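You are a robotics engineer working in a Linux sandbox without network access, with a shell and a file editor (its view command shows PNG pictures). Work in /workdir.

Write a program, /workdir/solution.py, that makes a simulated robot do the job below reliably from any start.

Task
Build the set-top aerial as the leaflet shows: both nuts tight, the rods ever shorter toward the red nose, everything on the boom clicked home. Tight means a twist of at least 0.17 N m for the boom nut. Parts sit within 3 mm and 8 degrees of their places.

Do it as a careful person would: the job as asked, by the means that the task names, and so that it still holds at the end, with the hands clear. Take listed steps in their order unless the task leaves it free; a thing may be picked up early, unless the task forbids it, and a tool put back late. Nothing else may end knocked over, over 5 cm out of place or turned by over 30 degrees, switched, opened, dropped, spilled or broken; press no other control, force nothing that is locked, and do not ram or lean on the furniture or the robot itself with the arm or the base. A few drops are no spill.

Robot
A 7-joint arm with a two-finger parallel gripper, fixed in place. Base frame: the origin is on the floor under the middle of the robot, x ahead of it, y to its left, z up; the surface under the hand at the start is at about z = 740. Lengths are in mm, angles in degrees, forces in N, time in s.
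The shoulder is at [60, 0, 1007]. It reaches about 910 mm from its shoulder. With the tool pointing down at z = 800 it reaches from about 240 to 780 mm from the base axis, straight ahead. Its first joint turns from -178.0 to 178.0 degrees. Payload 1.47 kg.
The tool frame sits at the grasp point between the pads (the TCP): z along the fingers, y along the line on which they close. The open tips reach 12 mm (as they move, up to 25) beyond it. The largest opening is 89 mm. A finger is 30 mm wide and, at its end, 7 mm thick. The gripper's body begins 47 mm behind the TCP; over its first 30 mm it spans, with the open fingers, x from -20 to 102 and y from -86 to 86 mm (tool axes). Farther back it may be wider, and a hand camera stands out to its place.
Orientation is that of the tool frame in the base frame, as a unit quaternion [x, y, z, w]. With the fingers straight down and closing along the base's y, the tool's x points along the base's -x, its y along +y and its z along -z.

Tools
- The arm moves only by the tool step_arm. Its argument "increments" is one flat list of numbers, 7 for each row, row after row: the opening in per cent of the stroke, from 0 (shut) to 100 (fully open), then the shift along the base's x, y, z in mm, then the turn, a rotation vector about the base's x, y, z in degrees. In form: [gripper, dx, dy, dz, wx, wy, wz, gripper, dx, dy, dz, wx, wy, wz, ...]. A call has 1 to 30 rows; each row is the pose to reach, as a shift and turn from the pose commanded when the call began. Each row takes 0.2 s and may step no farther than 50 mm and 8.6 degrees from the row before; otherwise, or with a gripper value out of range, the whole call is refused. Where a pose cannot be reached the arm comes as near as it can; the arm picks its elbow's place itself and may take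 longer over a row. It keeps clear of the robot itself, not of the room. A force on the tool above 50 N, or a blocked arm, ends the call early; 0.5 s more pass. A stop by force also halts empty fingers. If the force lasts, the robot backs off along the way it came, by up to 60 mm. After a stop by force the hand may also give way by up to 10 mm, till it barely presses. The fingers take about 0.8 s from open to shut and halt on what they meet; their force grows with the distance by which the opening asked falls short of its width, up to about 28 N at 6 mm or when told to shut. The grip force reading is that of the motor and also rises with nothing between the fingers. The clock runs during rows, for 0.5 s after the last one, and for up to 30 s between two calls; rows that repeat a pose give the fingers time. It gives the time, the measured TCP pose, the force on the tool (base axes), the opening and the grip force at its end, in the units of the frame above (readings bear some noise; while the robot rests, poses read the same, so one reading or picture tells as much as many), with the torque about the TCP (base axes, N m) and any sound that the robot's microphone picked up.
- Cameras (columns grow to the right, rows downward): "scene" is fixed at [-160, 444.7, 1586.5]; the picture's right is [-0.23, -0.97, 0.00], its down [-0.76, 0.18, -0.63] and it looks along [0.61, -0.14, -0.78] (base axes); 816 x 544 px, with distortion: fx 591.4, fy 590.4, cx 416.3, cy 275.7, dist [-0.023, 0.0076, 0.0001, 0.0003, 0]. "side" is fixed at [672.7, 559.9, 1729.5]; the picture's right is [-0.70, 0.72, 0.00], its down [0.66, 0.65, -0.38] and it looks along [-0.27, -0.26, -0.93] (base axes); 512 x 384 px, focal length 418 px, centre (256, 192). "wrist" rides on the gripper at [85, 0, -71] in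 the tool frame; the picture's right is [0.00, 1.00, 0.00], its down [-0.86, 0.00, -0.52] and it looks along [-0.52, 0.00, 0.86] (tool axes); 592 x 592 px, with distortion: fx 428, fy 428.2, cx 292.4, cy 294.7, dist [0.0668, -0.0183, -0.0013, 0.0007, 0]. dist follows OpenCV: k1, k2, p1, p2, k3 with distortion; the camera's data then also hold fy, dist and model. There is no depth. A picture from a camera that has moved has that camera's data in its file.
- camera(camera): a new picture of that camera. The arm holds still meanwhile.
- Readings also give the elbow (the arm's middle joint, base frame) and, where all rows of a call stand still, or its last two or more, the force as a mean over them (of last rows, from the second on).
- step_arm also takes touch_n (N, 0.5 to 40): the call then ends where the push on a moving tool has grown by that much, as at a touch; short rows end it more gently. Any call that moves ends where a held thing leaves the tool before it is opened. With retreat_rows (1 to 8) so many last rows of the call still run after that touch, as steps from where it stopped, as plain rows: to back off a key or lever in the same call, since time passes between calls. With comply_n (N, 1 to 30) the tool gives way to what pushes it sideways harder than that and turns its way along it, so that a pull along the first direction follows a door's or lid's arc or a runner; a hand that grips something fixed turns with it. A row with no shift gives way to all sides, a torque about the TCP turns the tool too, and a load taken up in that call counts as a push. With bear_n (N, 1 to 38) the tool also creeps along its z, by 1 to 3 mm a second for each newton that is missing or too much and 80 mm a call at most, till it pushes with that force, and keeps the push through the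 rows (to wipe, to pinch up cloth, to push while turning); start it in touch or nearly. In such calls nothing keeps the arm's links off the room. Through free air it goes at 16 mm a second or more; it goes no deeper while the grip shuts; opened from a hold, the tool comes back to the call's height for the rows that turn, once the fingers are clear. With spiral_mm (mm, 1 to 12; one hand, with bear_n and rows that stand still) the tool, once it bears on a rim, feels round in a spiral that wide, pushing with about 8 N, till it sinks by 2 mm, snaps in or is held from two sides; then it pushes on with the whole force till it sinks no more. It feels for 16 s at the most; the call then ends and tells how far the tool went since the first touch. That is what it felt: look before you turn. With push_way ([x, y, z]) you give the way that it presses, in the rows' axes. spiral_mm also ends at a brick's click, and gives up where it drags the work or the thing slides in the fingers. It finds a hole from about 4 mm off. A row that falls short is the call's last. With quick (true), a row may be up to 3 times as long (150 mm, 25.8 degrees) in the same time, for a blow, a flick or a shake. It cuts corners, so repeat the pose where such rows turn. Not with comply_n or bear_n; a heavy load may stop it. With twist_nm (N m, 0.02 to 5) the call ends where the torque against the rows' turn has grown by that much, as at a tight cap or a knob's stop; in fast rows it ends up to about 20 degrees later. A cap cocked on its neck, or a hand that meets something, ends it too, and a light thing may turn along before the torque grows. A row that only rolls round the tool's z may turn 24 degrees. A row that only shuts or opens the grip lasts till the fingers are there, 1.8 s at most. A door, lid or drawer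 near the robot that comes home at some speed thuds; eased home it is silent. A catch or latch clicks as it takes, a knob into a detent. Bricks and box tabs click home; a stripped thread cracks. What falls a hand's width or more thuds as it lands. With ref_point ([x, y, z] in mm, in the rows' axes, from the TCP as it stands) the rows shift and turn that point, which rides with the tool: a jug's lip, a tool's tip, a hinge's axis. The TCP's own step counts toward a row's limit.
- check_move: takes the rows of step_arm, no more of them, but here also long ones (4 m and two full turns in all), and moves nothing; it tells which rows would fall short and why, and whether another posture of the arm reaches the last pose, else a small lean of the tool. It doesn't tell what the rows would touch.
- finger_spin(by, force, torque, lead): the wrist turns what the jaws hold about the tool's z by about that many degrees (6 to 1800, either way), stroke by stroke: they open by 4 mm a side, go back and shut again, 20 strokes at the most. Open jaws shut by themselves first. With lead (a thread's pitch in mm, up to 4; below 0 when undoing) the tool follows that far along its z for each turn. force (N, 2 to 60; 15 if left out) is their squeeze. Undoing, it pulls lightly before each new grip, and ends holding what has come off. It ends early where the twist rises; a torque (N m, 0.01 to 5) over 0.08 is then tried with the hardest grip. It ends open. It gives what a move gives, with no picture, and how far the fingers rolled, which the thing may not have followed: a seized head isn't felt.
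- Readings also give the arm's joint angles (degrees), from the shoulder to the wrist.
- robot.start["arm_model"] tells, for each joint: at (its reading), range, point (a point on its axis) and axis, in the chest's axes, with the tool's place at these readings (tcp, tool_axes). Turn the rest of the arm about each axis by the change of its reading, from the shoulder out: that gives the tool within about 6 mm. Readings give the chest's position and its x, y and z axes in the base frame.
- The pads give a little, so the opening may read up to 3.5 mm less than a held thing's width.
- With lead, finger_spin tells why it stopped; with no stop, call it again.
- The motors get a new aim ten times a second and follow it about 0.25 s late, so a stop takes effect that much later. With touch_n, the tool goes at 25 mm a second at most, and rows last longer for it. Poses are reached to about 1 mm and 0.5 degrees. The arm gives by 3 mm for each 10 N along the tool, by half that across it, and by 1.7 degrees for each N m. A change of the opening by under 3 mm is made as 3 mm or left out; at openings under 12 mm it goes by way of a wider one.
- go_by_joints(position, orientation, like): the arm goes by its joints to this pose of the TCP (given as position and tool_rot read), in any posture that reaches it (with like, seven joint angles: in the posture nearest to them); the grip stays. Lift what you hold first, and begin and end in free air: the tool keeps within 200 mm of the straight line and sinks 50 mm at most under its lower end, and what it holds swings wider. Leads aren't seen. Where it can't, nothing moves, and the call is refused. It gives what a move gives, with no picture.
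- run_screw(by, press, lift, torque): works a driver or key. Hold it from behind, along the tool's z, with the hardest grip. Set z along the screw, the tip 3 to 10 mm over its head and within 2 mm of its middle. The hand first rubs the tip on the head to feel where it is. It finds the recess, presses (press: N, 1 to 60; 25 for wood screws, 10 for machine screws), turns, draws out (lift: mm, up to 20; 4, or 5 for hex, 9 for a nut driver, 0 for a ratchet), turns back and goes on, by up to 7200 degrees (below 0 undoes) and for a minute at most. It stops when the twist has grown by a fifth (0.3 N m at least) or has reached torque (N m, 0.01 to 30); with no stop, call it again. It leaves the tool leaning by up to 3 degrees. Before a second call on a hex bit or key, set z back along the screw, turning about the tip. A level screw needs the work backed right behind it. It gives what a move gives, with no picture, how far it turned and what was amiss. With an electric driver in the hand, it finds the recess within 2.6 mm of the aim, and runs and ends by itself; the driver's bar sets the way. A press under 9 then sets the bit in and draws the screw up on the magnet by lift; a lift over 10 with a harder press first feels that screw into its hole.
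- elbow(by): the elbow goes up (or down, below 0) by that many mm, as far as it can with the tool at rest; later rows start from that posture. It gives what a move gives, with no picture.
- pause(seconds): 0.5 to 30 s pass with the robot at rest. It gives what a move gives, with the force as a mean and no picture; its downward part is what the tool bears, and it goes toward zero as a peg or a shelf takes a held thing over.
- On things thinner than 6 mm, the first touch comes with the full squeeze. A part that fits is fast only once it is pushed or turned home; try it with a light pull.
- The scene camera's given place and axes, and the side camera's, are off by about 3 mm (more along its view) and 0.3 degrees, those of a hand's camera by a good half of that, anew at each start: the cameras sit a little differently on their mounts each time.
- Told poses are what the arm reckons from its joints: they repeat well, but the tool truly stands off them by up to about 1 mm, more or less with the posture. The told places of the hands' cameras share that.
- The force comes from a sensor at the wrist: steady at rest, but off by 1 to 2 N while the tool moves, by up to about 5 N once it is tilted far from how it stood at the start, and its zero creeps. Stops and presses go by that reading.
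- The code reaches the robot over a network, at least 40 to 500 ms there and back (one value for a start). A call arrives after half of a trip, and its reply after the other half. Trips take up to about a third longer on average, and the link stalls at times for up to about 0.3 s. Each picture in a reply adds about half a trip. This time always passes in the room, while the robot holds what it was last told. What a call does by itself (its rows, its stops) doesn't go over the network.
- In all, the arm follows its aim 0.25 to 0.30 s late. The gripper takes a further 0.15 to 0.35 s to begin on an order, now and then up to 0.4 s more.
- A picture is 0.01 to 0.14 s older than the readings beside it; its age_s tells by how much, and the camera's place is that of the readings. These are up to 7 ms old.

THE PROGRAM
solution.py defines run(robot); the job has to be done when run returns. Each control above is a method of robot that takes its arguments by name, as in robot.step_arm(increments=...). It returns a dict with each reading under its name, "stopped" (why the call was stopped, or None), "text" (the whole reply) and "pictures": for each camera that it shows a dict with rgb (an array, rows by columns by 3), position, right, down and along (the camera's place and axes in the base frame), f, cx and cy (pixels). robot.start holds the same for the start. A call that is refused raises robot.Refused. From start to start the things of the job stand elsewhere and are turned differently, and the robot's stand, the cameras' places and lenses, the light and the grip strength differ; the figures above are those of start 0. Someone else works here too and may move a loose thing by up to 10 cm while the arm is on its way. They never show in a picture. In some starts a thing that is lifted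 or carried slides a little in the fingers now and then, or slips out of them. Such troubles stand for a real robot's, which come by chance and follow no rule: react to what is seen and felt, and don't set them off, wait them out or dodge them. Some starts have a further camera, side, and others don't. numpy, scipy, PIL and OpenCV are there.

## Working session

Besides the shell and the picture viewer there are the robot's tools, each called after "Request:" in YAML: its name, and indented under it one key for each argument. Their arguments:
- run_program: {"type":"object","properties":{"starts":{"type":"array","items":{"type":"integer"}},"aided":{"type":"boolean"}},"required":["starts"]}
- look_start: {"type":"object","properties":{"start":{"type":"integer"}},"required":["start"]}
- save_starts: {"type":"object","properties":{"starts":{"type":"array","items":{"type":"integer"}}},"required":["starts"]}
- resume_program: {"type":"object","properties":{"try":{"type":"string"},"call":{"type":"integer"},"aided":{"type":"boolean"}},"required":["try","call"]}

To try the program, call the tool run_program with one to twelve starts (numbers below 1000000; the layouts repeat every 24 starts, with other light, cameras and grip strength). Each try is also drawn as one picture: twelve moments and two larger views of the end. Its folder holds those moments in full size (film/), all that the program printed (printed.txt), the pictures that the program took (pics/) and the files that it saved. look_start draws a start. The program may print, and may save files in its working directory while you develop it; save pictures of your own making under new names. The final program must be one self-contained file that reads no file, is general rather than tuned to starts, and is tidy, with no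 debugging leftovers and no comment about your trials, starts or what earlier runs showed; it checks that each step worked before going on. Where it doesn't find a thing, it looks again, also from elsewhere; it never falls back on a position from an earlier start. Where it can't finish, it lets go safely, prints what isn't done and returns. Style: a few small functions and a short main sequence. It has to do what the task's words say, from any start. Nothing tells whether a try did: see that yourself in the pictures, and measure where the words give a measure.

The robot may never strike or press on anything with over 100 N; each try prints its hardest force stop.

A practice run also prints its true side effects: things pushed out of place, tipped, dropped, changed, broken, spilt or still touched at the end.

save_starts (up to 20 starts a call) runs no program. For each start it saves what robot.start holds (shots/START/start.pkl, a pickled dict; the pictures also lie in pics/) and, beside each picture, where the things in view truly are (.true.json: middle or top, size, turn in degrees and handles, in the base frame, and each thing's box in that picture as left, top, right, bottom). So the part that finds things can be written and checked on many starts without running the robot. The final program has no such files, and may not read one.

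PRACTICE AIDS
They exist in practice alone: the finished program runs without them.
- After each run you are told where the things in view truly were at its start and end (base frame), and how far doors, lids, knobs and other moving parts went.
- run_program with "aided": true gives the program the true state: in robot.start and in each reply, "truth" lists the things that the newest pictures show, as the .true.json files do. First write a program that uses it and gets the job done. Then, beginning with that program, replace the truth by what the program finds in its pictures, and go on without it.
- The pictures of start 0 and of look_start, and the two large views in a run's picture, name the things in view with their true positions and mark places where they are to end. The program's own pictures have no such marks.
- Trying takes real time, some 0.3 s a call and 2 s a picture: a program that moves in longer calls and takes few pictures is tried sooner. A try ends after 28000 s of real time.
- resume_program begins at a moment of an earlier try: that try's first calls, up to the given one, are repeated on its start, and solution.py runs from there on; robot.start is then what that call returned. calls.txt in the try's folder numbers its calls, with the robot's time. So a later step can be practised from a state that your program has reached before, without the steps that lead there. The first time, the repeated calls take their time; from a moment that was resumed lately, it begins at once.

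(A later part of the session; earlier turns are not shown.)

```bash
cd /workdir; cat src/h_plan.py src/b_parts.py
```

```text
# ---------------------------------------------------------------- grips and places

Grip = collections.namedtuple("Grip", "tool width gap cost")
Grip.__doc__ = "The tool's pose in a part's frame, the width held, the opening to come with, a cost."
ROOM_NEEDED, AMPLE_ROOM, HOVER, OFF_CENTRE = 1.5, 4, 40, 20
ESCAPES = [0 * X] + [way * far for far in (40, 90, 150) for way in circle(X, Y, 8)]


def tool_at(anchor, closing, tilt, depth, width, aside=0):
    """The tool coming from above with its tips so far past an anchor; a tilt lifts the camera."""
    pose, across = shift(anchor), unit(np.cross(Z, closing))
    pose[:3, :3] = np.transpose([across, closing, np.cross(across, closing)])
    return pose @ turn(Y, tilt) @ shift(aside, 0, depth - tip_reach(width))


def hovering(tool):
    return tool @ shift(0, 0, -HOVER)


def mounting_grips(name):
    """The grips from straight above that leave the fingers room where the part goes."""
    tips, widths, offsets = {
        "pillar": (22, dict.fromkeys(range(0, 180, 15), 20), (0,)),
        "nut": (4.5, dict.fromkeys(range(0, 180, 15), 24), (0,)),
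        "boom": (3, {90: 20}, (0, -25, 25, -45, 45)),
        "box": (18, {90: 33.6}, (0,)),
        "lid": (7.5, {90: 34, 0: 24}, (0,)),
        "reflector": (35, {0: 6.8}, (0,)),
    }.get(name, (19.3, {0: 18}, (0,)))
    return [Grip(tool_at((x, 0, tips), turn(Z, yaw + flip)[:3, 0], 0, 0, width), width, width + spare, abs(x) / 10 + cost)
            for yaw, width in widths.items() for flip in (0, 180) for x in offsets
            for spare, cost in ((13, 0), (9, 1), (6, 3))]


def bar_holds(part, pose):
    """Anchor, closing way, depth, width and cost of the holds on a bar beside its saddle."""
    level, end = unit(np.cross(pose[:3, 1], Z)), part.shape.high[1] - 14
    heights = (BAR_HEIGHT,) if part.name in RODS else (22.6, 57.6)
    for z, y, side, lean, depth in itertools.product(heights, {34, 46, min(70, end), end}, (1, -1),
                                                     (0, 10, -10, 15, -15, 20, -20, 30, -30), (5, 3, 1.5)):
        yield (carry(pose, (0, side * y, z)), turn(pose[:3, 1], lean)[:3, :3] @ level, depth, 6.8,
               OFF_CENTRE + abs(lean) / 15 + y / 30 + 5 / depth)


def face_holds(part, pose):
    """The same for the holds across a part's body."""
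    shape = part.shape
    if part.name == "reflector" and is_upright(pose):
        yield carry(pose, (0, 0, 57.6)), pose[:3, 0], 20, 6.8, 0
    body = shape.corners[np.abs(shape.corners[:, 1]) < 18]
    low, high = body.min(0), body.max(0)
    top = pose[2, :3] @ shape.core + np.abs(pose[2, :3]) @ shape.halves[0] + pose[2, 3]
    for way in [Z, *(circle(X, Y, 24)[:12] if shape.round[0].any() else (X, Y))]:
        width, slant = (high - low)[np.abs(way).argmax()], abs(pose[2, :3] @ way)
        anchor = carry(pose, shape.core + way * (way @ ((low + high) / 2 - shape.core)))
        if slant < 0.55 and width < 65 and not (part.has_bar and way[1]):
            yield from ((anchor, pose[:3, :3] @ way, depth, width, slant * 6 + 0.8 + (9 - depth) ** 2 / 30)
                        for depth in (9, 6, 3, 0, -3, -5.5) if anchor[2] - depth < top - 3)


def moving_grips(part, pose):
    """All sorts of grips on a part that lies like this, the plainest first.

    Tilted fingers take a bar, or a low part, with their low corners.
    """
    holds = [*face_holds(part, pose), *(bar_holds(part, pose) if part.has_bar else ())]
    grips = []
    for (anchor, closing, depth, width, cost), flip, tilt in itertools.product(holds, (1, -1), (0, 15, -15, 30, -30, 45)):
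        for aside in (9,) if cost > OFF_CENTRE else (0, 12) if abs(tilt) > 20 and 0 <= depth <= 3 else (0,):
            tool = inv(pose) @ tool_at(anchor, closing * flip, tilt, depth, width, aside * np.sign(tilt))
            grips += [Grip(tool, width, width + spare, cost + abs(tilt) / 12 + (aside > 9) - spare / 5)
                      for spare in (13, 7, 4.5)]
    return sorted(grips, key=lambda grip: grip.cost)


def unlike(pairs, count):
    """The first few pairs whose grips differ by more than their depth and opening."""
    kept = []
    for pair in pairs:
        if not any(alike(pair[0].tool, other, 5, 5) for other in kept):
            kept.append(pair[0].tool)
            yield pair
            if len(kept) == count:
                return


def better_attitudes(part, pose):
    """Lists of attitudes nearer to upright, the best first, each with how far the hand may dip under the part.

    A part left a little short of an attitude tips into it by itself. The hand can dip beside the board.
    """
    attitude = shift(-pose[:3, 3]) @ pose
    ups = [attitude[:3, 2] * way for way in ((1, -1) if part.name in EITHER_WAY_UP else (1,))]
    tilt = min(angle(up, Z) for up in ups)
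    shorts = (0, 8, 15)[:0 if tilt > 135 else 1 if tilt < 30 else 3 if part.name in RODS else 2]
    for dip, short in itertools.product((0, BOARD_THICKNESS), shorts):
        yield [turn(unit(np.cross(up, Z)), angle(up, Z) - short) @ attitude for up in ups if angle(up, Z) < 135], dip
    if tilt > 135:
        axes = [attitude[:3, k] * way for k in ((1,) if part.has_bar else (0, 1)) for way in (1, -1)]
        for short, dip in itertools.product((0, 12, 24, 32), (0, BOARD_THICKNESS)):
            yield [turn(axis, tilt - 90 - short) @ attitude for axis in axes
                   if angle((turn(axis, tilt - 90) @ attitude)[:3, 2], Z) < 100], dip


class Room:
    """What the hand and a part in it have to keep clear of."""

    def __init__(self, scene, part, to_come=()):
        self.scene, self.arm, self.board, self.part, self.ceiling = scene, scene.arm, scene.board, part, scene.ceiling
        self.points = np.concatenate([scene.fixtures, *to_come, *(other.cloud for other in scene.known([part]))])
        self.loose = np.concatenate([np.zeros((0, 3)), *(other.cloud for other in scene.known([part]) if not other.mounted)])

    def distance(self, shape, pose, points, most=8):
        local = pose[:3, :3].T @ points.T - (pose[:3, 3] @ pose[:3, :3])[:, None]
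        near = ((local > shape.low[:, None] - most) & (local < shape.high[:, None] + most)).all(0)
        return shape.distances(local[:, near].T).min(initial=most)

    def headroom(self, tool, *gaps):
        """How far the hand stays above the floor and in front of the leaflet behind the board."""
        corners = carry(tool, np.concatenate([hand_shape(gap).corners for gap in gaps]))
        return min((corners[:, 2] - self.board.floor(corners)).min(), self.board.before_leaflet(corners))

    def hand_room(self, grip, pose):
        """The room round the hand when it takes the part at this pose; 0 if it can't."""
        tool = pose @ grip.tool
        if (self.headroom(tool, grip.gap, grip.width) < ROOM_NEEDED
                or self.distance(hand_shape(grip.gap), grip.tool, self.part.shape.cloud) < ROOM_NEEDED
                or self.distance(hand_shape(grip.width), grip.tool, self.part.shape.cloud) < -1):
            return 0
        room = self.distance(hand_shape(grip.gap), tool, self.points)
        failures = sum(alike(tool, other, 8, 20) for other in self.scene.failed_grasps)
        return room if room > ROOM_NEEDED and failures < 2 and self.arm.reaches(tool) else 0

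    def way_out(self, grip, pose, loaded):
        """Stations that take the hand, with the part or without it, to where it can rise freely."""
        tool, hand = pose @ grip.tool, hand_shape(grip.width if loaded else grip.gap)
        apart = self.points[self.part.shape.distances(carry(inv(pose), self.points)).min(1) > 2] if loaded else None
        points = self.points if loaded else np.r_[self.points, carry(pose, self.part.shape.cloud)]

        def clear(*stations):
            return all(self.distance(hand, step, points) > ROOM_NEEDED
                       and (not loaded or self.distance(self.part.shape, step @ inv(grip.tool), apart) > 0.5)
                       for a, b in zip(stations, stations[1:]) for step in between(a, b, 12))

        for first in (shift(Z * 5) @ tool, shift(Z * 2) @ tool) if loaded else (hovering(tool),):
            for aside in ESCAPES if clear(tool, first) else ():
                out = shift(aside) @ first
                if (clear(first, out, self.arm.raised(out, self.ceiling)) and self.arm.reaches(out)
                        and (top := self.arm.overhead(out, self.ceiling + 30)) and clear(out, top[0])):
                    return first, out
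        return None

    def can_take(self, grip, pose, room=ROOM_NEEDED):
        return (self.hand_room(grip, pose) > room
                and self.way_out(grip, pose, False) and self.way_out(grip, pose, True))

    def mounting_grip(self, pose, seats):
        """The best grip with which the part can be taken from a pose to one of its seats, or None."""
        if angle(pose[:3, 2], Z) > 12:
            return None
        rated = [(min(room, 5) - grip.cost - 3 * self.scene.hidden(self.part, pose, hovering(pose @ grip.tool)), grip)
                 for grip in mounting_grips(self.part.name) if (room := self.hand_room(grip, pose)) > ROOM_NEEDED]
        rated.sort(key=lambda pair: -pair[0])
        return next((grip for _, grip in rated if self.can_take(grip, pose)
                     and any(self.arm.reaches(shift(Z * 30) @ seat @ grip.tool) for seat in seats)), None)

    def spots(self):
        """Free places on the board within easy reach, the roomiest first."""
        grid = self.board.area(-22, 12).reshape(-1, 3)
        radius = np.linalg.norm((grid - self.arm.kinematics.shoulder)[:, :2], axis=1)
        room = cKDTree(self.points[self.points[:, 2] > self.board.top + 2, :2]).query(grid[:, :2])[0]
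        rating = (np.minimum(room, 65) + np.minimum(-self.board.overhang(grid), 55)
                  - np.maximum(np.abs(radius - 500) - 100, 0) / 3)
        rim = self.board.overhang(grid) > -26
        return [spot for chosen, count in ((room > 28, 20), (rim & (room > 28), 12))
                for spot in distinct(zip(rating[chosen], grid[chosen]), 40)[:count]]

    def dip(self, grip, attitude):
        """How far under the part, in this attitude, the hand needs room."""
        hand = np.r_[hand_shape(grip.gap).corners, hand_shape(grip.width).corners]
        return (carry(attitude, self.part.shape.cloud)[:, 2].min() + ROOM_NEEDED + 0.5
                - carry(attitude @ grip.tool, hand)[:, 2].min())

    def suited(self, grips, attitudes, dip):
        """The grips with which the part can be set down in some of the attitudes, each with those."""
        pairs = ((grip, [attitude for attitude in attitudes if self.dip(grip, attitude) <= dip]) for grip in grips)
        return (pair for pair in pairs if pair[1])

    def turning_grips(self, attitude):
        """A few grips with which the part, left in this attitude, can be turned nearer to upright."""
        lying = settled(self.part.shape, attitude, [0])
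        grips = [grip for grip in moving_grips(self.part, lying) if self.dip(grip, lying) <= 0]
        choices = (list(unlike(self.suited(grips, *option), 8)) for option in better_attitudes(self.part, lying))
        return [grip for grip, _ in next(filter(None, choices), [])]

    def resting_poses(self, grip, attitude, berth):
        """Where the part, held like this, can be set down in an attitude, so far from other loose parts."""
        shape, support = self.part.shape, BATTEN * (self.part.name == "boom")
        things = self.points[self.points[:, 2] > self.board.top + support + 2]
        laid = shift(*-carry(attitude, shape.core)[:2], support - carry(attitude, shape.cloud)[:, 2].min()) @ attitude
        for spot, yaw in itertools.product(self.spots, sorted(range(-180, 180, 30), key=abs)):
            pose = shift(spot) @ turn(Z, heading(self.board.pose[:, 1]) - heading(laid[:3, 1]) + yaw) @ laid
            if (self.headroom(pose @ grip.tool, grip.gap, grip.width) > ROOM_NEEDED
                    and self.distance(shape, pose, things) > 4 and self.distance(shape, pose, self.loose, berth + 1) > berth
                    and self.arm.reaches(shift(Z * 220) @ pose @ grip.tool) and self.can_take(grip, pose, 3)):
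                yield pose

    def stopover(self, grip, attitude, berth, seats):
        """A resting pose from which the part can be mounted, or else turned further; or None."""
        turning = functools.cache(lambda: self.turning_grips(attitude))
        for pose in itertools.islice(self.resting_poses(grip, attitude, berth), 60):
            lying = settled(self.part.shape, pose, [self.board.top])
            if (self.mounting_grip(lying, seats) if is_upright(lying)
                    else any(self.can_take(other, lying, AMPLE_ROOM + 2) for other in turning())):
                return pose
        return None

    def grips(self):
        return [grip for grip in moving_grips(self.part, self.part.pose)
                if self.headroom(self.part.pose @ grip.tool, grip.gap, grip.width) > ROOM_NEEDED]

    def best_grips(self):
        """An upright part is best taken by its middle; one that has tipped over may need any grip."""
        return [grip for grip in self.grips if grip.cost < OFF_CENTRE / 2 or not is_upright(self.part.pose)]

    def hems_in(self, seats):
        pose = self.part.pose
        return not (self.mounting_grip(pose, seats) or any(self.can_take(grip, pose, 2.5) for grip in self.best_grips))

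    def rearrangement(self, seats, later):
        """A grip, and a pose to set the part down in, that bring it closer to being mountable; or None."""
        pose = self.part.pose
        unturned = [([shift(-pose[:3, 3]) @ pose], dip) for dip in (0, BOARD_THICKNESS)]
        options = [*better_attitudes(self.part, pose), *unturned * (not is_upright(pose))]
        demands = ((self.best_grips, AMPLE_ROOM, 25), (self.best_grips, ROOM_NEEDED, 25), (self.grips, ROOM_NEEDED, 6))
        for (grips, room, berth), (attitudes, dip) in itertools.product(demands, options):
            takeable = (pair for pair in self.suited(grips, attitudes, dip) if self.can_take(pair[0], pose, room))
            for grip, choice in unlike(takeable, 12 if dip else 6):
                for attitude in choice:
                    if (rest := later.stopover(grip, attitude, berth, seats)) is not None:
                        return grip, rest
        return None


# ---------------------------------------------------------------- the kit and the hand
# A part's frame has its origin at the middle of its underside, z up and y along its rod or long
# side; the boom's and the foot's x points toward the nose.

def saddle(top):
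    legs = [("black", (0, side * 12.2, 5.35), (17.6, 3.25, 10.7), None) for side in (1, -1)]
    pin = ("black", (0, 0, 7.2), (4, 4, 7), 2)
    return [("black", (0, 0, (10.7 + top) / 2), (17.6, 27.6, top - 10.7), None), *legs, pin]


def bar(length, height, root=13.8):
    end = length / 2 - 5.5
    return [solid for side in (1, -1) for solid in (
        ("metal", (0, side * (root + end) / 2, height), (6.8, end - root, 6.8), 1),
        ("red", (0, side * (end + 2.75), height), (6.8, 5.5, 6.8), 1))]


STUDS = (-111, 111)
SEATS = {"reflector": -175, "box": -143, "rod 260": -81, "rod 240": -49, "rod 220": -17,
         "rod 200": 15, "rod 180": 47, "rod 160": 79, "rod 140": 143, "rod 120": 175}
RODS = {f"rod {length}": length for length in range(260, 100, -20)}
EITHER_WAY_UP = ("pillar", "boom")
PLATE_TOP, STUD_TOP, PILLAR_TOP, BOOM_TOP, BAR_HEIGHT = 14, 83, 40, 14, 17.7
SHAPES = {
    "foot": Shape([("iron", (0, 0, PLATE_TOP / 2), (276, 83, PLATE_TOP), None)]
                  + [("metal", (x, 0, (PLATE_TOP + STUD_TOP) / 2), (5.8, 5.8, STUD_TOP - PLATE_TOP), 2)
                     for x in STUDS], bevel=2.3),
    "pillar": Shape([("metal", (0, 0, 20), (20.2, 20.2, PILLAR_TOP), 2)], [(Z * PILLAR_TOP, 6.3, 1)]),
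    "boom": Shape([("metal", (-2, 0, 7), (376, 20, BOOM_TOP), None), ("red", (190, 0, 7), (8, 20, BOOM_TOP), None)],
                  [(X * x + Z * BOOM_TOP, 6.85 if x in STUDS else 5.05, 1) for x in (*STUDS, *SEATS.values())]),
    "nut": Shape([("blue", (0, 0, 8.35), (25, 25, 8.7), 2), ("blue", (0, 0, 2), (12, 12, 4), 2)], [(Z * 12.7, 6, 1)]),
    "box": Shape([("orange", (0, 0, 24.65), (23.6, 33.6, 16.1), None)] + saddle(16.6)),
    "lid": Shape([("orange", (0, 0, 10.1), (24, 34, 7), None), ("orange", (0, 0, 3.3), (18, 28, 6.6), None)]),
    "reflector": Shape(saddle(30) + bar(270, 22.6) + bar(270, 57.6, 6.75)
                       + [("black", (0, 0, 46.1), (5.6, 13.5, 32.2), None)]),
    **{name: Shape(saddle(24.5) + bar(length, BAR_HEIGHT)) for name, length in RODS.items()},
}

CAMERA = np.eye(4)
CAMERA[:3] = np.transpose([[0, 1, 0], [-0.8565, 0, -0.5161], [-0.5161, 0, 0.8565], [85, 0, -71]])


def tip_reach(gap):
    """How far the finger tips stand out beyond the tool's origin at this opening."""
    return np.sqrt(55 ** 2 - (gap / 2 - 9) ** 2) - 29.8


def finger_solids(gap):
    half, tip = gap / 2, tip_reach(gap)
    return [("hand", (0, side * (half + out), tip - back), size, None) for side in (1, -1)
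            for out, back, size in ((3.5, 20.5, (31, 7, 41)), (10.75, 24.25, (18, 7.5, 33.5)),
                                    (16, 48, (28, 22, 14)), (26, 63, (28, 48, 18)))]


@functools.cache
def hand_shape(gap):
    return Shape(finger_solids(gap) + [
        ("hand", (5, 0, -66), (54, 104, 38), None), ("hand", (0, 0, -120), (80, 104, 70), None),
        ("hand", (-44.5, 0, -104.5), (25, 36, 37), None), ("hand", (92, 0, -86), (36, 32, 36), None),
        ("hand", (58, 0, -112), (44, 30, 26), None), ("hand", (0, 0, -225), (90, 90, 140), 2)])
```

Request:
run_program:
  starts: [87]
  aided: true

```text
start 87: the program ran to its end; ended at 935 s after 301 calls; force stops 0; side effects: none; picture: runs/024_start87/film.png
truly, at the start (base frame, mm): aerial boom middle [261.0, 329.0, 763.0], turned -45.0 degrees; boom pillar middle [251.0, 552.0, 768.0], turned 84.0 degrees; boom pillar middle [96.0, 580.0, 768.0], turned -129.0 degrees; boom nut middle [545.0, 377.0, 754.0], turned -100.0 degrees; boom nut middle [468.0, 286.0, 754.0], turned -129.0 degrees; aerial rod middle [541.0, 244.0, 760.0], turned -45.0 degrees; aerial rod middle [200.0, 585.0, 760.0], turned -45.0 degrees; aerial rod middle [595.0, 190.0, 760.0], turned -45.0 degrees; aerial rod middle [139.0, 738.0, 749.0], turned -51.0 degrees; aerial rod middle [514.0, 271.0, 760.0], turned -45.0 degrees; aerial rod middle [155.0, 701.0, 757.0], turned -47.0 degrees; aerial rod middle [128.0, 559.0, 757.0], turned 128.0 degrees; aerial rod middle [568.0, 217.0, 760.0], turned -45.0 degrees; twin-rod reflector middle [399.0, 534.0, 779.0], turned 45.0 degrees; terminal box middle [286.0, 393.0, 764.0], turned -45.0 degrees; terminal box lid middle [318.0, 327.0, 755.0], turned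 52.0 degrees
truly, at the end (base frame, mm): aerial boom middle [365.0, 433.0, 809.0], turned -45.0 degrees; boom pillar middle [285.0, 514.0, 782.0], turned 71.0 degrees; boom pillar middle [442.0, 357.0, 782.0], turned -13.0 degrees; boom nut middle [285.0, 513.0, 822.0], turned -32.0 degrees; boom nut middle [443.0, 356.0, 822.0], turned -24.0 degrees; aerial rod middle [541.0, 244.0, 760.0], turned -45.0 degrees; aerial rod middle [200.0, 585.0, 760.0], turned -45.0 degrees; aerial rod middle [595.0, 190.0, 760.0], turned -45.0 degrees; aerial rod middle [139.0, 738.0, 749.0], turned -51.0 degrees; aerial rod middle [6.0, 557.0, 760.0], turned 135.0 degrees; aerial rod middle [155.0, 701.0, 757.0], turned -46.0 degrees; aerial rod middle [128.0, 559.0, 757.0], turned 127.0 degrees; aerial rod middle [568.0, 217.0, 760.0], turned -45.0 degrees; twin-rod reflector middle [399.0, 534.0, 779.0], turned 45.0 degrees; terminal box middle [286.0, 487.0, 774.0], turned 76.0 degrees; terminal box lid middle [392.0, 305.0, 755.0], turned 49.0 degrees
Stopped, since the box could not be mounted. Not mounted: box, lid, reflector, rod 260, rod 240, rod 220, rod 200, rod 180, rod 160, rod 140, rod 120.
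```

View /workdir/runs/024_start87/film.png

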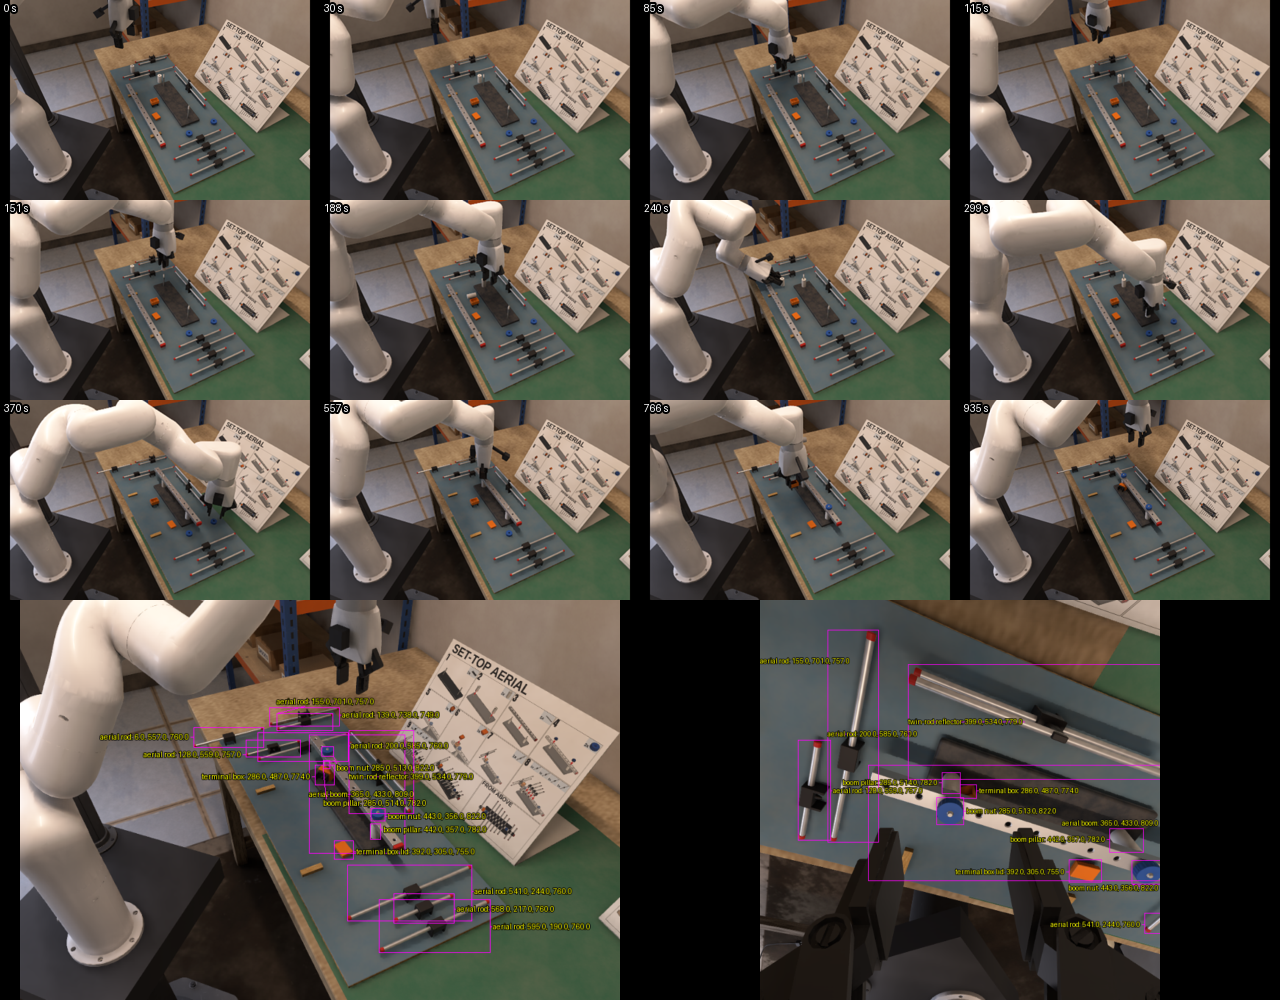

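```bash
cd /workdir; ls runs/024_start87 runs/024_start87/pics | head -80; sed -n 100,301p runs/024_start87/calls.txt | cut -c1-150 | head -60
```

```text
runs/024_start87:
calls.txt
film
film.png
pics
printed.txt
solution.py

runs/024_start87/pics:
000_scene.json
000_scene.png
000_side.json
000_side.png
000_wrist.json
000_wrist.png
004_wrist.json
004_wrist.png
006_wrist.json
006_wrist.png
009_wrist.json
009_wrist.png
011_wrist.json
011_wrist.png
018_wrist.json
018_wrist.png
020_wrist.json
020_wrist.png
024_wrist.json
024_wrist.png
027_wrist.json
027_wrist.png
031_wrist.json
031_wrist.png
043_wrist.json
043_wrist.png
047_wrist.json
047_wrist.png
051_wrist.json
051_wrist.png
055_wrist.json
055_wrist.png
058_wrist.json
058_wrist.png
061_wrist.json
061_wrist.png
071_wrist.json
071_wrist.png
078_wrist.json
078_wrist.png
084_wrist.json
084_wrist.png
100_wrist.json
100_wrist.png
104_wrist.json
104_wrist.png
108_wrist.json
108_wrist.png
113_wrist.json
113_wrist.png
134_wrist.json
134_wrist.png
140_wrist.json
140_wrist.png
144_wrist.json
144_wrist.png
147_wrist.json
147_wrist.png
156_wrist.json
156_wrist.png
164_wrist.json
164_wrist.png
168_wrist.json
168_wrist.png
188_wrist.json
188_wrist.png
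197_wrist.json
197_wrist.png
203_wrist.json
203_wrist.png
209_wrist.json
100 239.8 s step_arm
101 241.2 s step_arm
102 242.9 s step_arm
103 244.4 s step_arm
104 245.9 s step_arm
105 250.6 s step_arm
106 253.9 s step_arm
107 255.2 s elbow
108 256.1 s step_arm
109 256.3 s camera
110 261.1 s step_arm
111 265.8 s step_arm
112 267.1 s elbow
113 268.0 s step_arm
114 268.1 s camera
115 273.0 s step_arm
116 274.5 s elbow
117 275.4 s step_arm
118 275.6 s camera
119 279.2 s step_arm
120 280.1 s step_arm
121 280.3 s camera
122 281.9 s step_arm
123 283.6 s step_arm
124 285.5 s step_arm
125 286.4 s step_arm
126 288.1 s step_arm
127 289.2 s step_arm
128 291.5 s step_arm
129 291.6 s camera
130 293.5 s step_arm
131 294.4 s step_arm
132 299.1 s step_arm
133 301.0 s step_arm
134 302.6 s step_arm
135 304.1 s step_arm
136 304.3 s camera
137 308.5 s step_arm
138 309.8 s step_arm
139 310.8 s step_arm
140 311.0 s camera
141 312.6 s step_arm
142 314.3 s step_arm
143 316.0 s step_arm
144 316.9 s step_arm
145 318.6 s step_arm
146 319.9 s step_arm
147 324.6 s step_arm
148 326.3 s step_arm
149 327.9 s elbow
150 328.8 s step_arm
151 333.3 s step_arm
152 334.7 s step_arm
153 336.4 s step_arm
154 337.9 s step_arm
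155 340.4 s step_arm
156 343.5 s step_arm
157 344.6 s step_arm
158 344.8 s camera
159 346.4 s step_arm
```

```bash
cd /workdir; echo "exec(open('/workdir/dev.py').read())" > solution.py; cat mc.py; cat mcd.py; cat tp.py | head -70; cat res.py
```

```text
exec(open('tp.py').read().split("if __name__")[0])
import signal
def perturb(b,rng):
    S=b.scene; d=shift(*rng.normal(0,1.2,2),0)
    S.board.pose=d@S.board.pose; S.fixtures=carry(d,S.fixtures)
    for p in S.parts: p.pose=nudge(p.pose,np.r_[rng.normal(0,0.7,2),0,0,0,rng.normal(0,0.7)],p.place)
def staged(k,n,rng):
    b=fake(k); perturb(b,rng); S=b.scene
    for s in STEPS[:n]:
        p=next(p for p in S.named(s.name) if not p.mounted); p.pose=b.seats(s)[0]; p.mounted=True
    return b
def drop(b,step,rng):
    S=b.scene; p=next(p for p in S.named(step.name) if not p.mounted); a=p.place; c=b.seats(step)[0][:3,3]
    for _ in range(500):
        xy=a+(c-a)*rng.uniform()+np.r_[rng.normal(0,45,2),0]
        rolls=[turn(Y,r) for r in (0,90,-90,180)]+([] if p.has_bar or p.name=='boom' else [turn(X,90)])
        if p.name=='pillar': rolls=rolls[:2]
        if p.name=='reflector': rolls=rolls[:3]
        if p.name=='boom': rolls=[rolls[0],rolls[0],turn(X,90)]
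        T=shift(xy)@turn(Z,rng.uniform(0,360))@rolls[rng.integers(len(rolls))]@shift(-p.shape.core)
        for fl in (740,748,762):
            T=dropped(p.shape,T,[fl]); pts=carry(T,p.shape.cloud); loc=carry(inv(S.board.pose),pts)
            if loc[:,1].min()<-230 or carry(inv(S.board.pose),carry(T,p.shape.core))[1]<-180 or S.board.before_leaflet(pts)<0: break
            if (pts[:,2]<S.board.floor(pts)-.1).any(): continue
            if any(o.shape.distances(carry(inv(o.pose),pts)).min()<-0.1 for o in S.known([p])): continue
            if fl==762 and not S.foot.covers(carry(T,p.shape.core)*(1,1,0)+Z*755,-3): break
            if fl==748 and S.board.overhang(carry(T,p.shape.core))>0: break
            if len(S.fixtures) and p.shape.distances(carry(inv(T),S.fixtures[S.fixtures[:,2]>750])).min()<0: break
            if any(o.shape.hides(carry(inv(o.pose),pts[::5]),carry(inv(o.pose),pts.mean(0)+Z*5000),0).mean()>(0.4 if not p.has_bar else 0.0) for o in S.known([p])): break
            p.pose=T; return p
class Done(Exception): pass
def case(seed):
    rng=np.random.default_rng(seed); k=int(rng.integers(24)); n=int(rng.integers(len(STEPS)))
    b=staged(k,n,rng); p=drop(b,STEPS[n],rng); return k,n,b,p
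def alarm(*a): raise GiveUp('TIMEOUT')
if __name__=='__main__':
  signal.signal(signal.SIGALRM,alarm)
  mode=sys.argv[1]
  for seed in [int(a) for a in sys.argv[2:]]:
    out=[]; t=time.time(); signal.alarm(240)
    if mode=='p':
        b=fake(seed%24); perturb(b,np.random.default_rng(seed)); head=f'L{seed%24}'
    else:
        k,n,b,p=case(seed); q=carry(inv(b.scene.board.pose),p.place)
        head=f"L{k} n{n} {p.name} tilt{angle(p.pose[:3,2],Z):.0f} u{q[0]:.0f} v{q[1]:.0f} z{q[2]:.0f} yaw{heading(p.pose[:3,1])+45:.0f}"
        b.make_way=lambda s:False; b.to_do=lambda: [] if p.mounted else [STEPS[n]]
        for o in b.scene.named(p.name):
            if o is not p and not o.mounted: o.pose=None
        b.scene.parts=[o for o in b.scene.parts if o.pose is not None]
    simulate(b,out); signal.alarm(0)
    print(seed,head,f'{time.time()-t:.0f}s',' | '.join(out),flush=True)
import sys; A=sys.argv[1:]; sys.argv=['x']
exec(open('mc.py').read().split("if __name__=='__main__':\n  signal")[0])
ims=[]
for seed in map(int,A):
    k,n,b,p=case(seed); S=b.scene; R=Room(S,p); pose=p.pose; t=time.time()
    g1=R.grips
    g2=[g for g in g1 if R.distance(hand_shape(g.gap),g.tool,p.shape.cloud)>=ROOM_NEEDED and R.distance(hand_shape(g.width),g.tool,p.shape.cloud)>=-1]
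    rooms=[R.distance(hand_shape(g.gap),pose@g.tool,R.points) for g in g2]
    g3=[g for g,r in zip(g2,rooms) if r>ROOM_NEEDED]; g4=[g for g in g3[::3] if b.arm.reaches(pose@g.tool)]
    g5=[g for g in g4[::2][:40] if R.way_out(g,pose,False)]; g6=[g for g in g5[:20] if R.way_out(g,pose,True)]
    print(seed,p.name,'grips',len(g1),'own',len(g2),'room',len(g3),f'(best {max(rooms,default=0):.1f})','reach/3',len(g4),'in/2',len(g5),'out',len(g6),f'{time.time()-t:.0f}s',flush=True)
    im=np.full((260,400,3),255,np.uint8)
    for o in sorted(S.known(),key=lambda o:o.pose[2,3])+[p]:
        q=carry(inv(S.board.pose),o.cloud); 
        for u,v,z in q: cv2.circle(im,(int(200+u/2),int(130-v/2)),1,(255,0,0) if o is p else (int(np.clip(220-2.2*(z-748),0,255)),)*3,-1)
    cv2.rectangle(im,(20,49),(380,211),(0,0,255),1); cv2.putText(im,str(seed),(3,14),0,.5,(0,0,0)); ims.append(im)
while len(ims)%4: ims.append(ims[0]*0)
Image.fromarray(np.vstack([np.hstack(ims[i:i+4]) for i in range(0,len(ims),4)])).save('v/p.png')
exec(open('off.py').read())
# offline planning of the whole build on the true layouts
def fake(k):
    st=pickle.load(open(f'shots/{k}/start.pkl','rb'))
    class R: start=st
    b=Builder(R); S=b.scene; T=truth(k)
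    B=Board.__new__(Board); B.top=748; B.half=np.array([360,163.])
    slots={'rod 260':258,'rod 240':-222,'rod 220':334,'rod 200':-298,'rod 180':220,'rod 160':-336,'rod 140':-260,'rod 120':296}
    U=unit(np.array([1.,-1,0])); V=unit(np.array([1.,1,0]))
    c=np.median([np.array(t['centre'])-U*slots[t['nm']]-V*17 for t in T if t['nm'] in slots],0)
    B.pose=shift(c[0],c[1],0)@turn(Z,-45); S.board=B
    area=B.area(0); loc=carry(inv(B.pose),area)
    vb=carry(inv(B.pose),next(t['centre'] for t in T if t['nm']=='boom'))[1]
    S.fixtures=np.r_[area[(np.abs(np.abs(loc[...,0])-128)<6)&(np.abs(loc[...,1]-vb)<23)]+Z*8,area[B.overhang(area)>-2.5]]
    S.named('foot')[0].pose=B.pose@shift(0,27,748)
    for t in T:
        p=next(p for p in S.named(t['nm']) if p.pose is None)
        p.pose=shift(t['centre'])@turn(Z,t['yaw'])@turn(Y,t['tilt']*SIGN)@shift(-p.shape.middle)
        if p.name!='boom':
            p.pose=shift(Z*(t['foot_top_z'][0] if t['tilt'] in(0,90) else p.cloud[:,2].min())-Z*p.cloud[:,2].min())@p.pose
    return b
SIGN=-1 if '-m' in sys.argv else 1
def simulate(b,out):
    S=b.scene; st={}
    def take(part,grip): st.update(part=part,grip=grip,t=time.time())
    def set_down(pose):
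        p,g=st['part'],st['grip']; a=(p.pose@g.tool)[:3,2]; c=(pose@g.tool)[:3,2]
        out.append(f"{p.name}{'*' if g.width<10 else ''} {angle(p.pose[:3,2],Z):.0f}>{angle(pose[:3,2],Z):.0f} L{angle(a,-Z):.0f}>{angle(c,-Z):.0f} @{carry(inv(S.board.pose),pose[:3,3])[:2].round().astype(int)}")
        p.pose=settled(p.shape,pose,[748])
        if p.name in EITHER_WAY_UP and p.pose[2,2]<-.9: p.pose=p.pose@shift(0,0,p.shape.high[2])@turn(X,180)
    def finish(step,part):
        part.pose=b.seats(step)[0]; part.mounted=True
        if step.name=='boom': out.append('BOOM')
        if st['grip'].cost>1: out.append(f"{part.name}:c{st['grip'].cost:.0f}")
    b.take=take; b.set_down=set_down; b.insert=lambda s:None; b.finish=finish
    def locate(name):
        if any(p.doubted for p in S.parts):
            p=next(p for p in S.parts if p.doubted); raise GiveUp(f'FAIL {p.name} tilt {angle(p.pose[:3,2],Z):.0f} at {carry(inv(S.board.pose),p.place).round()}')
        return [p for p in S.named(name) if not p.mounted]
    b.locate=locate
    try: b.build()
    except GiveUp as e: out.append(str(e))
if __name__=='__main__':
  for k in [int(a) for a in sys.argv[1:] if a[0]!='-']:
    out=[]; t=time.time(); simulate(fake(k),out)
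    print(k,f'{time.time()-t:.0f}s',' | '.join(out),flush=True)
exec(open('/workdir/dev.py').read())
def resumed(robot,k,run):
    st=pickle.load(open(f'/workdir/shots/{k%24}/start.pkl','rb')); R=_count(robot); R.start=dict(robot.start,arm_model=st['arm_model'])
    sc=pickle.load(open(glob.glob(f'/workdir/runs/{run}*/scene.pkl')[0],'rb'))
    R0=type('R0',(),{'start':st}); b=Builder(R0); b.arm.robot=R; b.arm.reading=R.start; b.arm.aim=pose_of(R.start); _B[0]=b
    S=b.scene; S.board=Board.__new__(Board); S.board.__dict__=sc['board']; S.fixtures=sc['fixtures']; S.mounting=sc['mounting']; S.tone=sc['tone']
    for p,(n,T,f) in zip(S.parts,sc['parts']): p.pose=T; p.flat=f
    return b
def mount(b,upto):
    S=b.scene
    for s in STEPS[:upto]:
        p=next(p for p in S.named(s.name) if not p.mounted); p.pose=b.seats(s)[0]; p.mounted=True; p.flat=True
def guarded(f):
    def run(robot):
        try: f(robot)
        except Exception:
            import traceback; log(traceback.format_exc())
    return run
```

```bash
cd /workdir; cat src/a_geometry.py; sed -n 1,103p src/e_bench.py | grep -n "def \|\"\"\"" 
```

```text
"""Builds the set-top aerial: pillars, boom, nuts, terminal box, lid, reflector, rods.

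Parts are found by colour and measured by fitting their shapes to the edges in the hand camera's
pictures. Lengths are in mm, angles in degrees; poses are 4 x 4 matrices in the base frame.
"""
import collections
import contextlib
import functools
import itertools

import cv2
import numpy as np
from scipy.spatial import cKDTree
from scipy.spatial.transform import Rotation

X, Y, Z = np.eye(3)


class Setback(Exception):
    """A step went wrong; it can be tried again after a new look."""


class GiveUp(Exception):
    """The job cannot be finished."""


# ---------------------------------------------------------------- poses

def shift(*offset):
    pose = np.eye(4)
    pose[:3, 3] = np.ravel(offset)
    return pose


def turn(axis, degrees=1.0):
    pose = np.eye(4)
    pose[:3, :3] = cv2.Rodrigues(np.radians(degrees) * np.asarray(axis, float))[0]
    return pose


def inv(pose):
    return np.linalg.inv(pose)


def carry(pose, points):
    return np.asarray(points, float) @ pose[:3, :3].T + pose[:3, 3]


def unit(vectors):
    return vectors / (np.linalg.norm(vectors, axis=-1, keepdims=True) + 1e-12)


def norm(vector):
    return float(np.linalg.norm(vector))


def heading(vector):
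    return float(np.degrees(np.arctan2(vector[1], vector[0])))


def wrap(degrees):
    return (degrees + 180) % 360 - 180


def angle(a, b):
    return float(np.degrees(np.arccos(np.clip(unit(a) @ unit(b), -1, 1))))


def turn_between(start, end):
    """Rotation vector, in base axes, that takes one pose's attitude to the other's."""
    return Rotation.from_matrix(end[:3, :3] @ start[:3, :3].T).as_rotvec(degrees=True)


def alike(one, two, distance, degrees):
    return norm((one - two)[:3, 3]) < distance and norm(turn_between(one, two)) < degrees


def nudge(pose, step, pivot):
    """The pose turned by step[3:] about a point and then shifted by step[:3]."""
    return shift(pivot + step[:3]) @ turn(step[3:]) @ shift(-pivot) @ pose


def is_upright(pose):
    return angle(pose[:3, 2], Z) < 30


def righted(pose, up, pivot):
    """The pose turned about a point till this way points straight up."""
    return nudge(pose, np.r_[0, 0, 0, unit(np.cross(up, Z)) * angle(up, Z)], pivot)


# ---------------------------------------------------------------- shapes

class Shape:
    """Blocks and cylinders, each (colour, middle, size, cylinder's axis or None), the main one first."""

    def __init__(self, solids, holes=(), bevel=0.6):
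        self.colours = np.array([s[0] for s in solids])
        self.middles = np.array([s[1] for s in solids], float)
        self.halves = np.array([s[2] for s in solids], float) / 2
        self.round = np.array([[s[3] not in (None, k) for k in range(3)] for s in solids])
        self.cylinders = [(k, *np.flatnonzero(across)) for k, across in enumerate(self.round) if across.any()]
        self.low = (self.middles - self.halves).min(0)
        self.high = (self.middles + self.halves).max(0)
        self.middle = (self.low + self.high) / 2
        self.core = self.middles[0]
        self.solids, self.holes, self.bevel = solids, holes, bevel
        self.corners = np.concatenate([self.middles + self.halves * signs
                                       for signs in itertools.product((1, -1), repeat=3)])

    def joined(self, other, offset):
        moved = [(colour, offset + middle, size, axis) for colour, middle, size, axis in other.solids]
        return Shape(self.solids + moved, self.holes, self.bevel)

    def distances(self, points):
        """Signed distance of each point from each solid."""
        offset = np.ascontiguousarray(points.T[:, None] - self.middles.T[..., None], np.float32)
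        out = np.abs(offset) - self.halves.T[..., None].astype(np.float32)
        for k, one, two in self.cylinders:
            out[one, k], out[two, k] = np.hypot(offset[one, k], offset[two, k]) - self.halves[k, one], -1e6
        return (np.sqrt((np.maximum(out, 0) ** 2).sum(0)) + np.minimum(out.max(0), 0)).T

    def crossings(self, points, ways, grow):
        """Where each line enters and leaves each solid; it enters after it leaves on a miss."""
        offset, halves = points[:, None] - self.middles, self.halves + grow
        ways = np.where(np.abs(ways) < 1e-9, 1e-9, ways)[:, None]
        one, two = (-halves - offset) / ways, (halves - offset) / ways
        enter, leave = np.minimum(one, two).max(-1), np.maximum(one, two).min(-1)
        a = (ways ** 2 * self.round).sum(-1) + 1e-12
        b = (ways * offset * self.round).sum(-1)
        c = (offset ** 2 * self.round).sum(-1) - (halves * self.round).max(1) ** 2
        root = np.sqrt(np.maximum(b * b - a * c, 0))
        is_round = self.round.any(1)
        return (np.where(is_round, np.maximum(enter, (-b - root) / a), enter),
                np.where(is_round, np.minimum(leave, (-b + root) / a), leave))

    def hides(self, points, eye, grow):
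        enter, leave = self.crossings(points, unit(eye - points), grow)
        return ((leave > enter) & (leave > 0)).any(1)

    def cloud(self):
        """Points on the solids' surfaces, at most 4 mm apart."""
        clouds = []
        for middle, half, is_round in zip(self.middles, self.halves, self.round):
            grid = np.stack(np.meshgrid(*(np.linspace(-1, 1, int(h / 2) + 2 + r) for h, r in zip(half, is_round))), -1)
            grid = grid[np.abs(grid).max(-1) == 1]
            grid[:, is_round] /= np.maximum(np.linalg.norm(grid[:, is_round], axis=1, keepdims=True), 1)
            clouds.append(middle + grid * half)
        return np.concatenate(clouds)

    def edges(self):
        """Samples along the edges: point, tangent, the two faces' normals, radius, solid."""
        rows = []
        for k in range(len(self.middles)):
            rows += self._cylinder_edges(k) if self.round[k].any() else self._block_edges(k)
        for middle, diameter, way in self.holes:
            for out in circle(X, Y, 16):
                rows.append((middle + out * diameter / 2, np.cross(Z, out), way * Z, way * Z, 0, 0))
        point, tangent, one, two, radius, solid = (np.array(c) for c in zip(*rows))
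        alike = self.colours == self.colours[solid][:, None]
        alike[np.arange(len(solid)), solid] = False
        joint = np.zeros(len(solid), bool)
        for face in (one, two):
            probe = point + face * (radius[:, None] + 0.3)
            joint |= ((self.distances(probe) < 0.1) & alike).any(1) & face.any(1)
        return [c[~joint] for c in (point, tangent, one, two, radius, solid)]

    def _block_edges(self, k):
        rows, half = [], self.halves[k] - self.bevel
        for a, b, c in ((X, Y, Z), (Y, Z, X), (Z, X, Y)):
            for one, two in itertools.product((b, -b), (c, -c)):
                rows += [(self.middles[k] + (a * t + one + two) * half, a, one, two, self.bevel, k)
                         for t in spread(half @ a, 2.0)]
        return rows

    def _cylinder_edges(self, k):
        a, b = np.eye(3)[self.round[k]]
        axis = np.cross(a, b)
        radius, half = self.halves[k] @ a, abs(self.halves[k] @ axis)
        rows = []
        for way in (axis, -axis):
            rows += [(self.middles[k] + axis * half * t, way, 0 * X, 0 * X, radius, k)
                     for t in spread(half, 2.0)]
            rows += [(self.middles[k] + way * half + out * radius, np.cross(axis, out), way, out, 0, k)
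                     for out in circle(a, b, 32 if radius > 6 else 16)]
        return rows

    def outline(self, eye):
        """The edge samples that an eye sees: point, outward way, tangent, colour, on the rim?"""
        point, tangent, one, two, radius, solid = self.edges
        sight = unit(eye - point)
        a, b = (one * sight).sum(1), (two * sight).sum(1)
        out = unit(np.cross(tangent, sight))
        out[(out * (one + two)).sum(1) < 0] *= -1
        rim, crease = (a * b <= 0), (a > 0.1) & (b > 0.1)
        point = point + radius[:, None] * np.where(rim[:, None], out, unit(one + two))
        seen = np.flatnonzero(rim | crease)
        seen = seen[~self.hides(point[seen], eye, -0.6 * self.bevel)]
        enter, leave = self.crossings(point[seen] + out[seen] * 0.8, sight[seen], 0)
        colour = self.colours[solid[seen]]
        backed = ((leave > enter) & (self.colours == colour[:, None])).any(1)
        return point[seen], out[seen], tangent[seen], colour, rim[seen] & ~backed


def spread(half, spacing):
    """Even samples of -1..1 for an edge with this half length."""
    count = int(np.clip(2 * half / spacing, 2, max(16, half / 4)))
    return (np.arange(count) + 0.5) / count * 2 - 1


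def circle(a, b, count):
    return [a * np.cos(t) + b * np.sin(t) for t in np.arange(count) * 2 * np.pi / count]


10:def at_level(points, z):
14:def colour_at(views, colour, points):
15:    """How much of a colour each view shows at each point; nan where it doesn't show the point."""
26:def agreed(views, colour, points):
27:    """How far the views agree that these points have a colour."""
32:def disc(diameter):
36:def largest_patch(mask):
41:def rectangle(points, z):
42:    """The pose, x along the longer side, and the half sides of the rectangle round points."""
48:    """The blue board that the kit lies on; its y points away from the robot."""
52:    def __init__(self, views, top):
63:    def match(self, blue, yaw):
64:        """Where on a map of blueness the board's outline, turned so, fits best: rating, turn and cell."""
71:    def overhang(self, points):
72:        """How far points lie outside the board's rim; below 0 inside."""
75:    def before_leaflet(self, points):
76:        """How far points stay in front of the leaflet, which leans back from behind the board."""
81:    def floor(self, points):
84:    def area(self, margin, spacing=CELL):
85:        """A grid of points over the board and so far round it."""
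90:def lookouts(arm, point, distance, bearings):
91:    """For each bearing, counted from the arm's, a reachable pose whose camera faces the point."""
```

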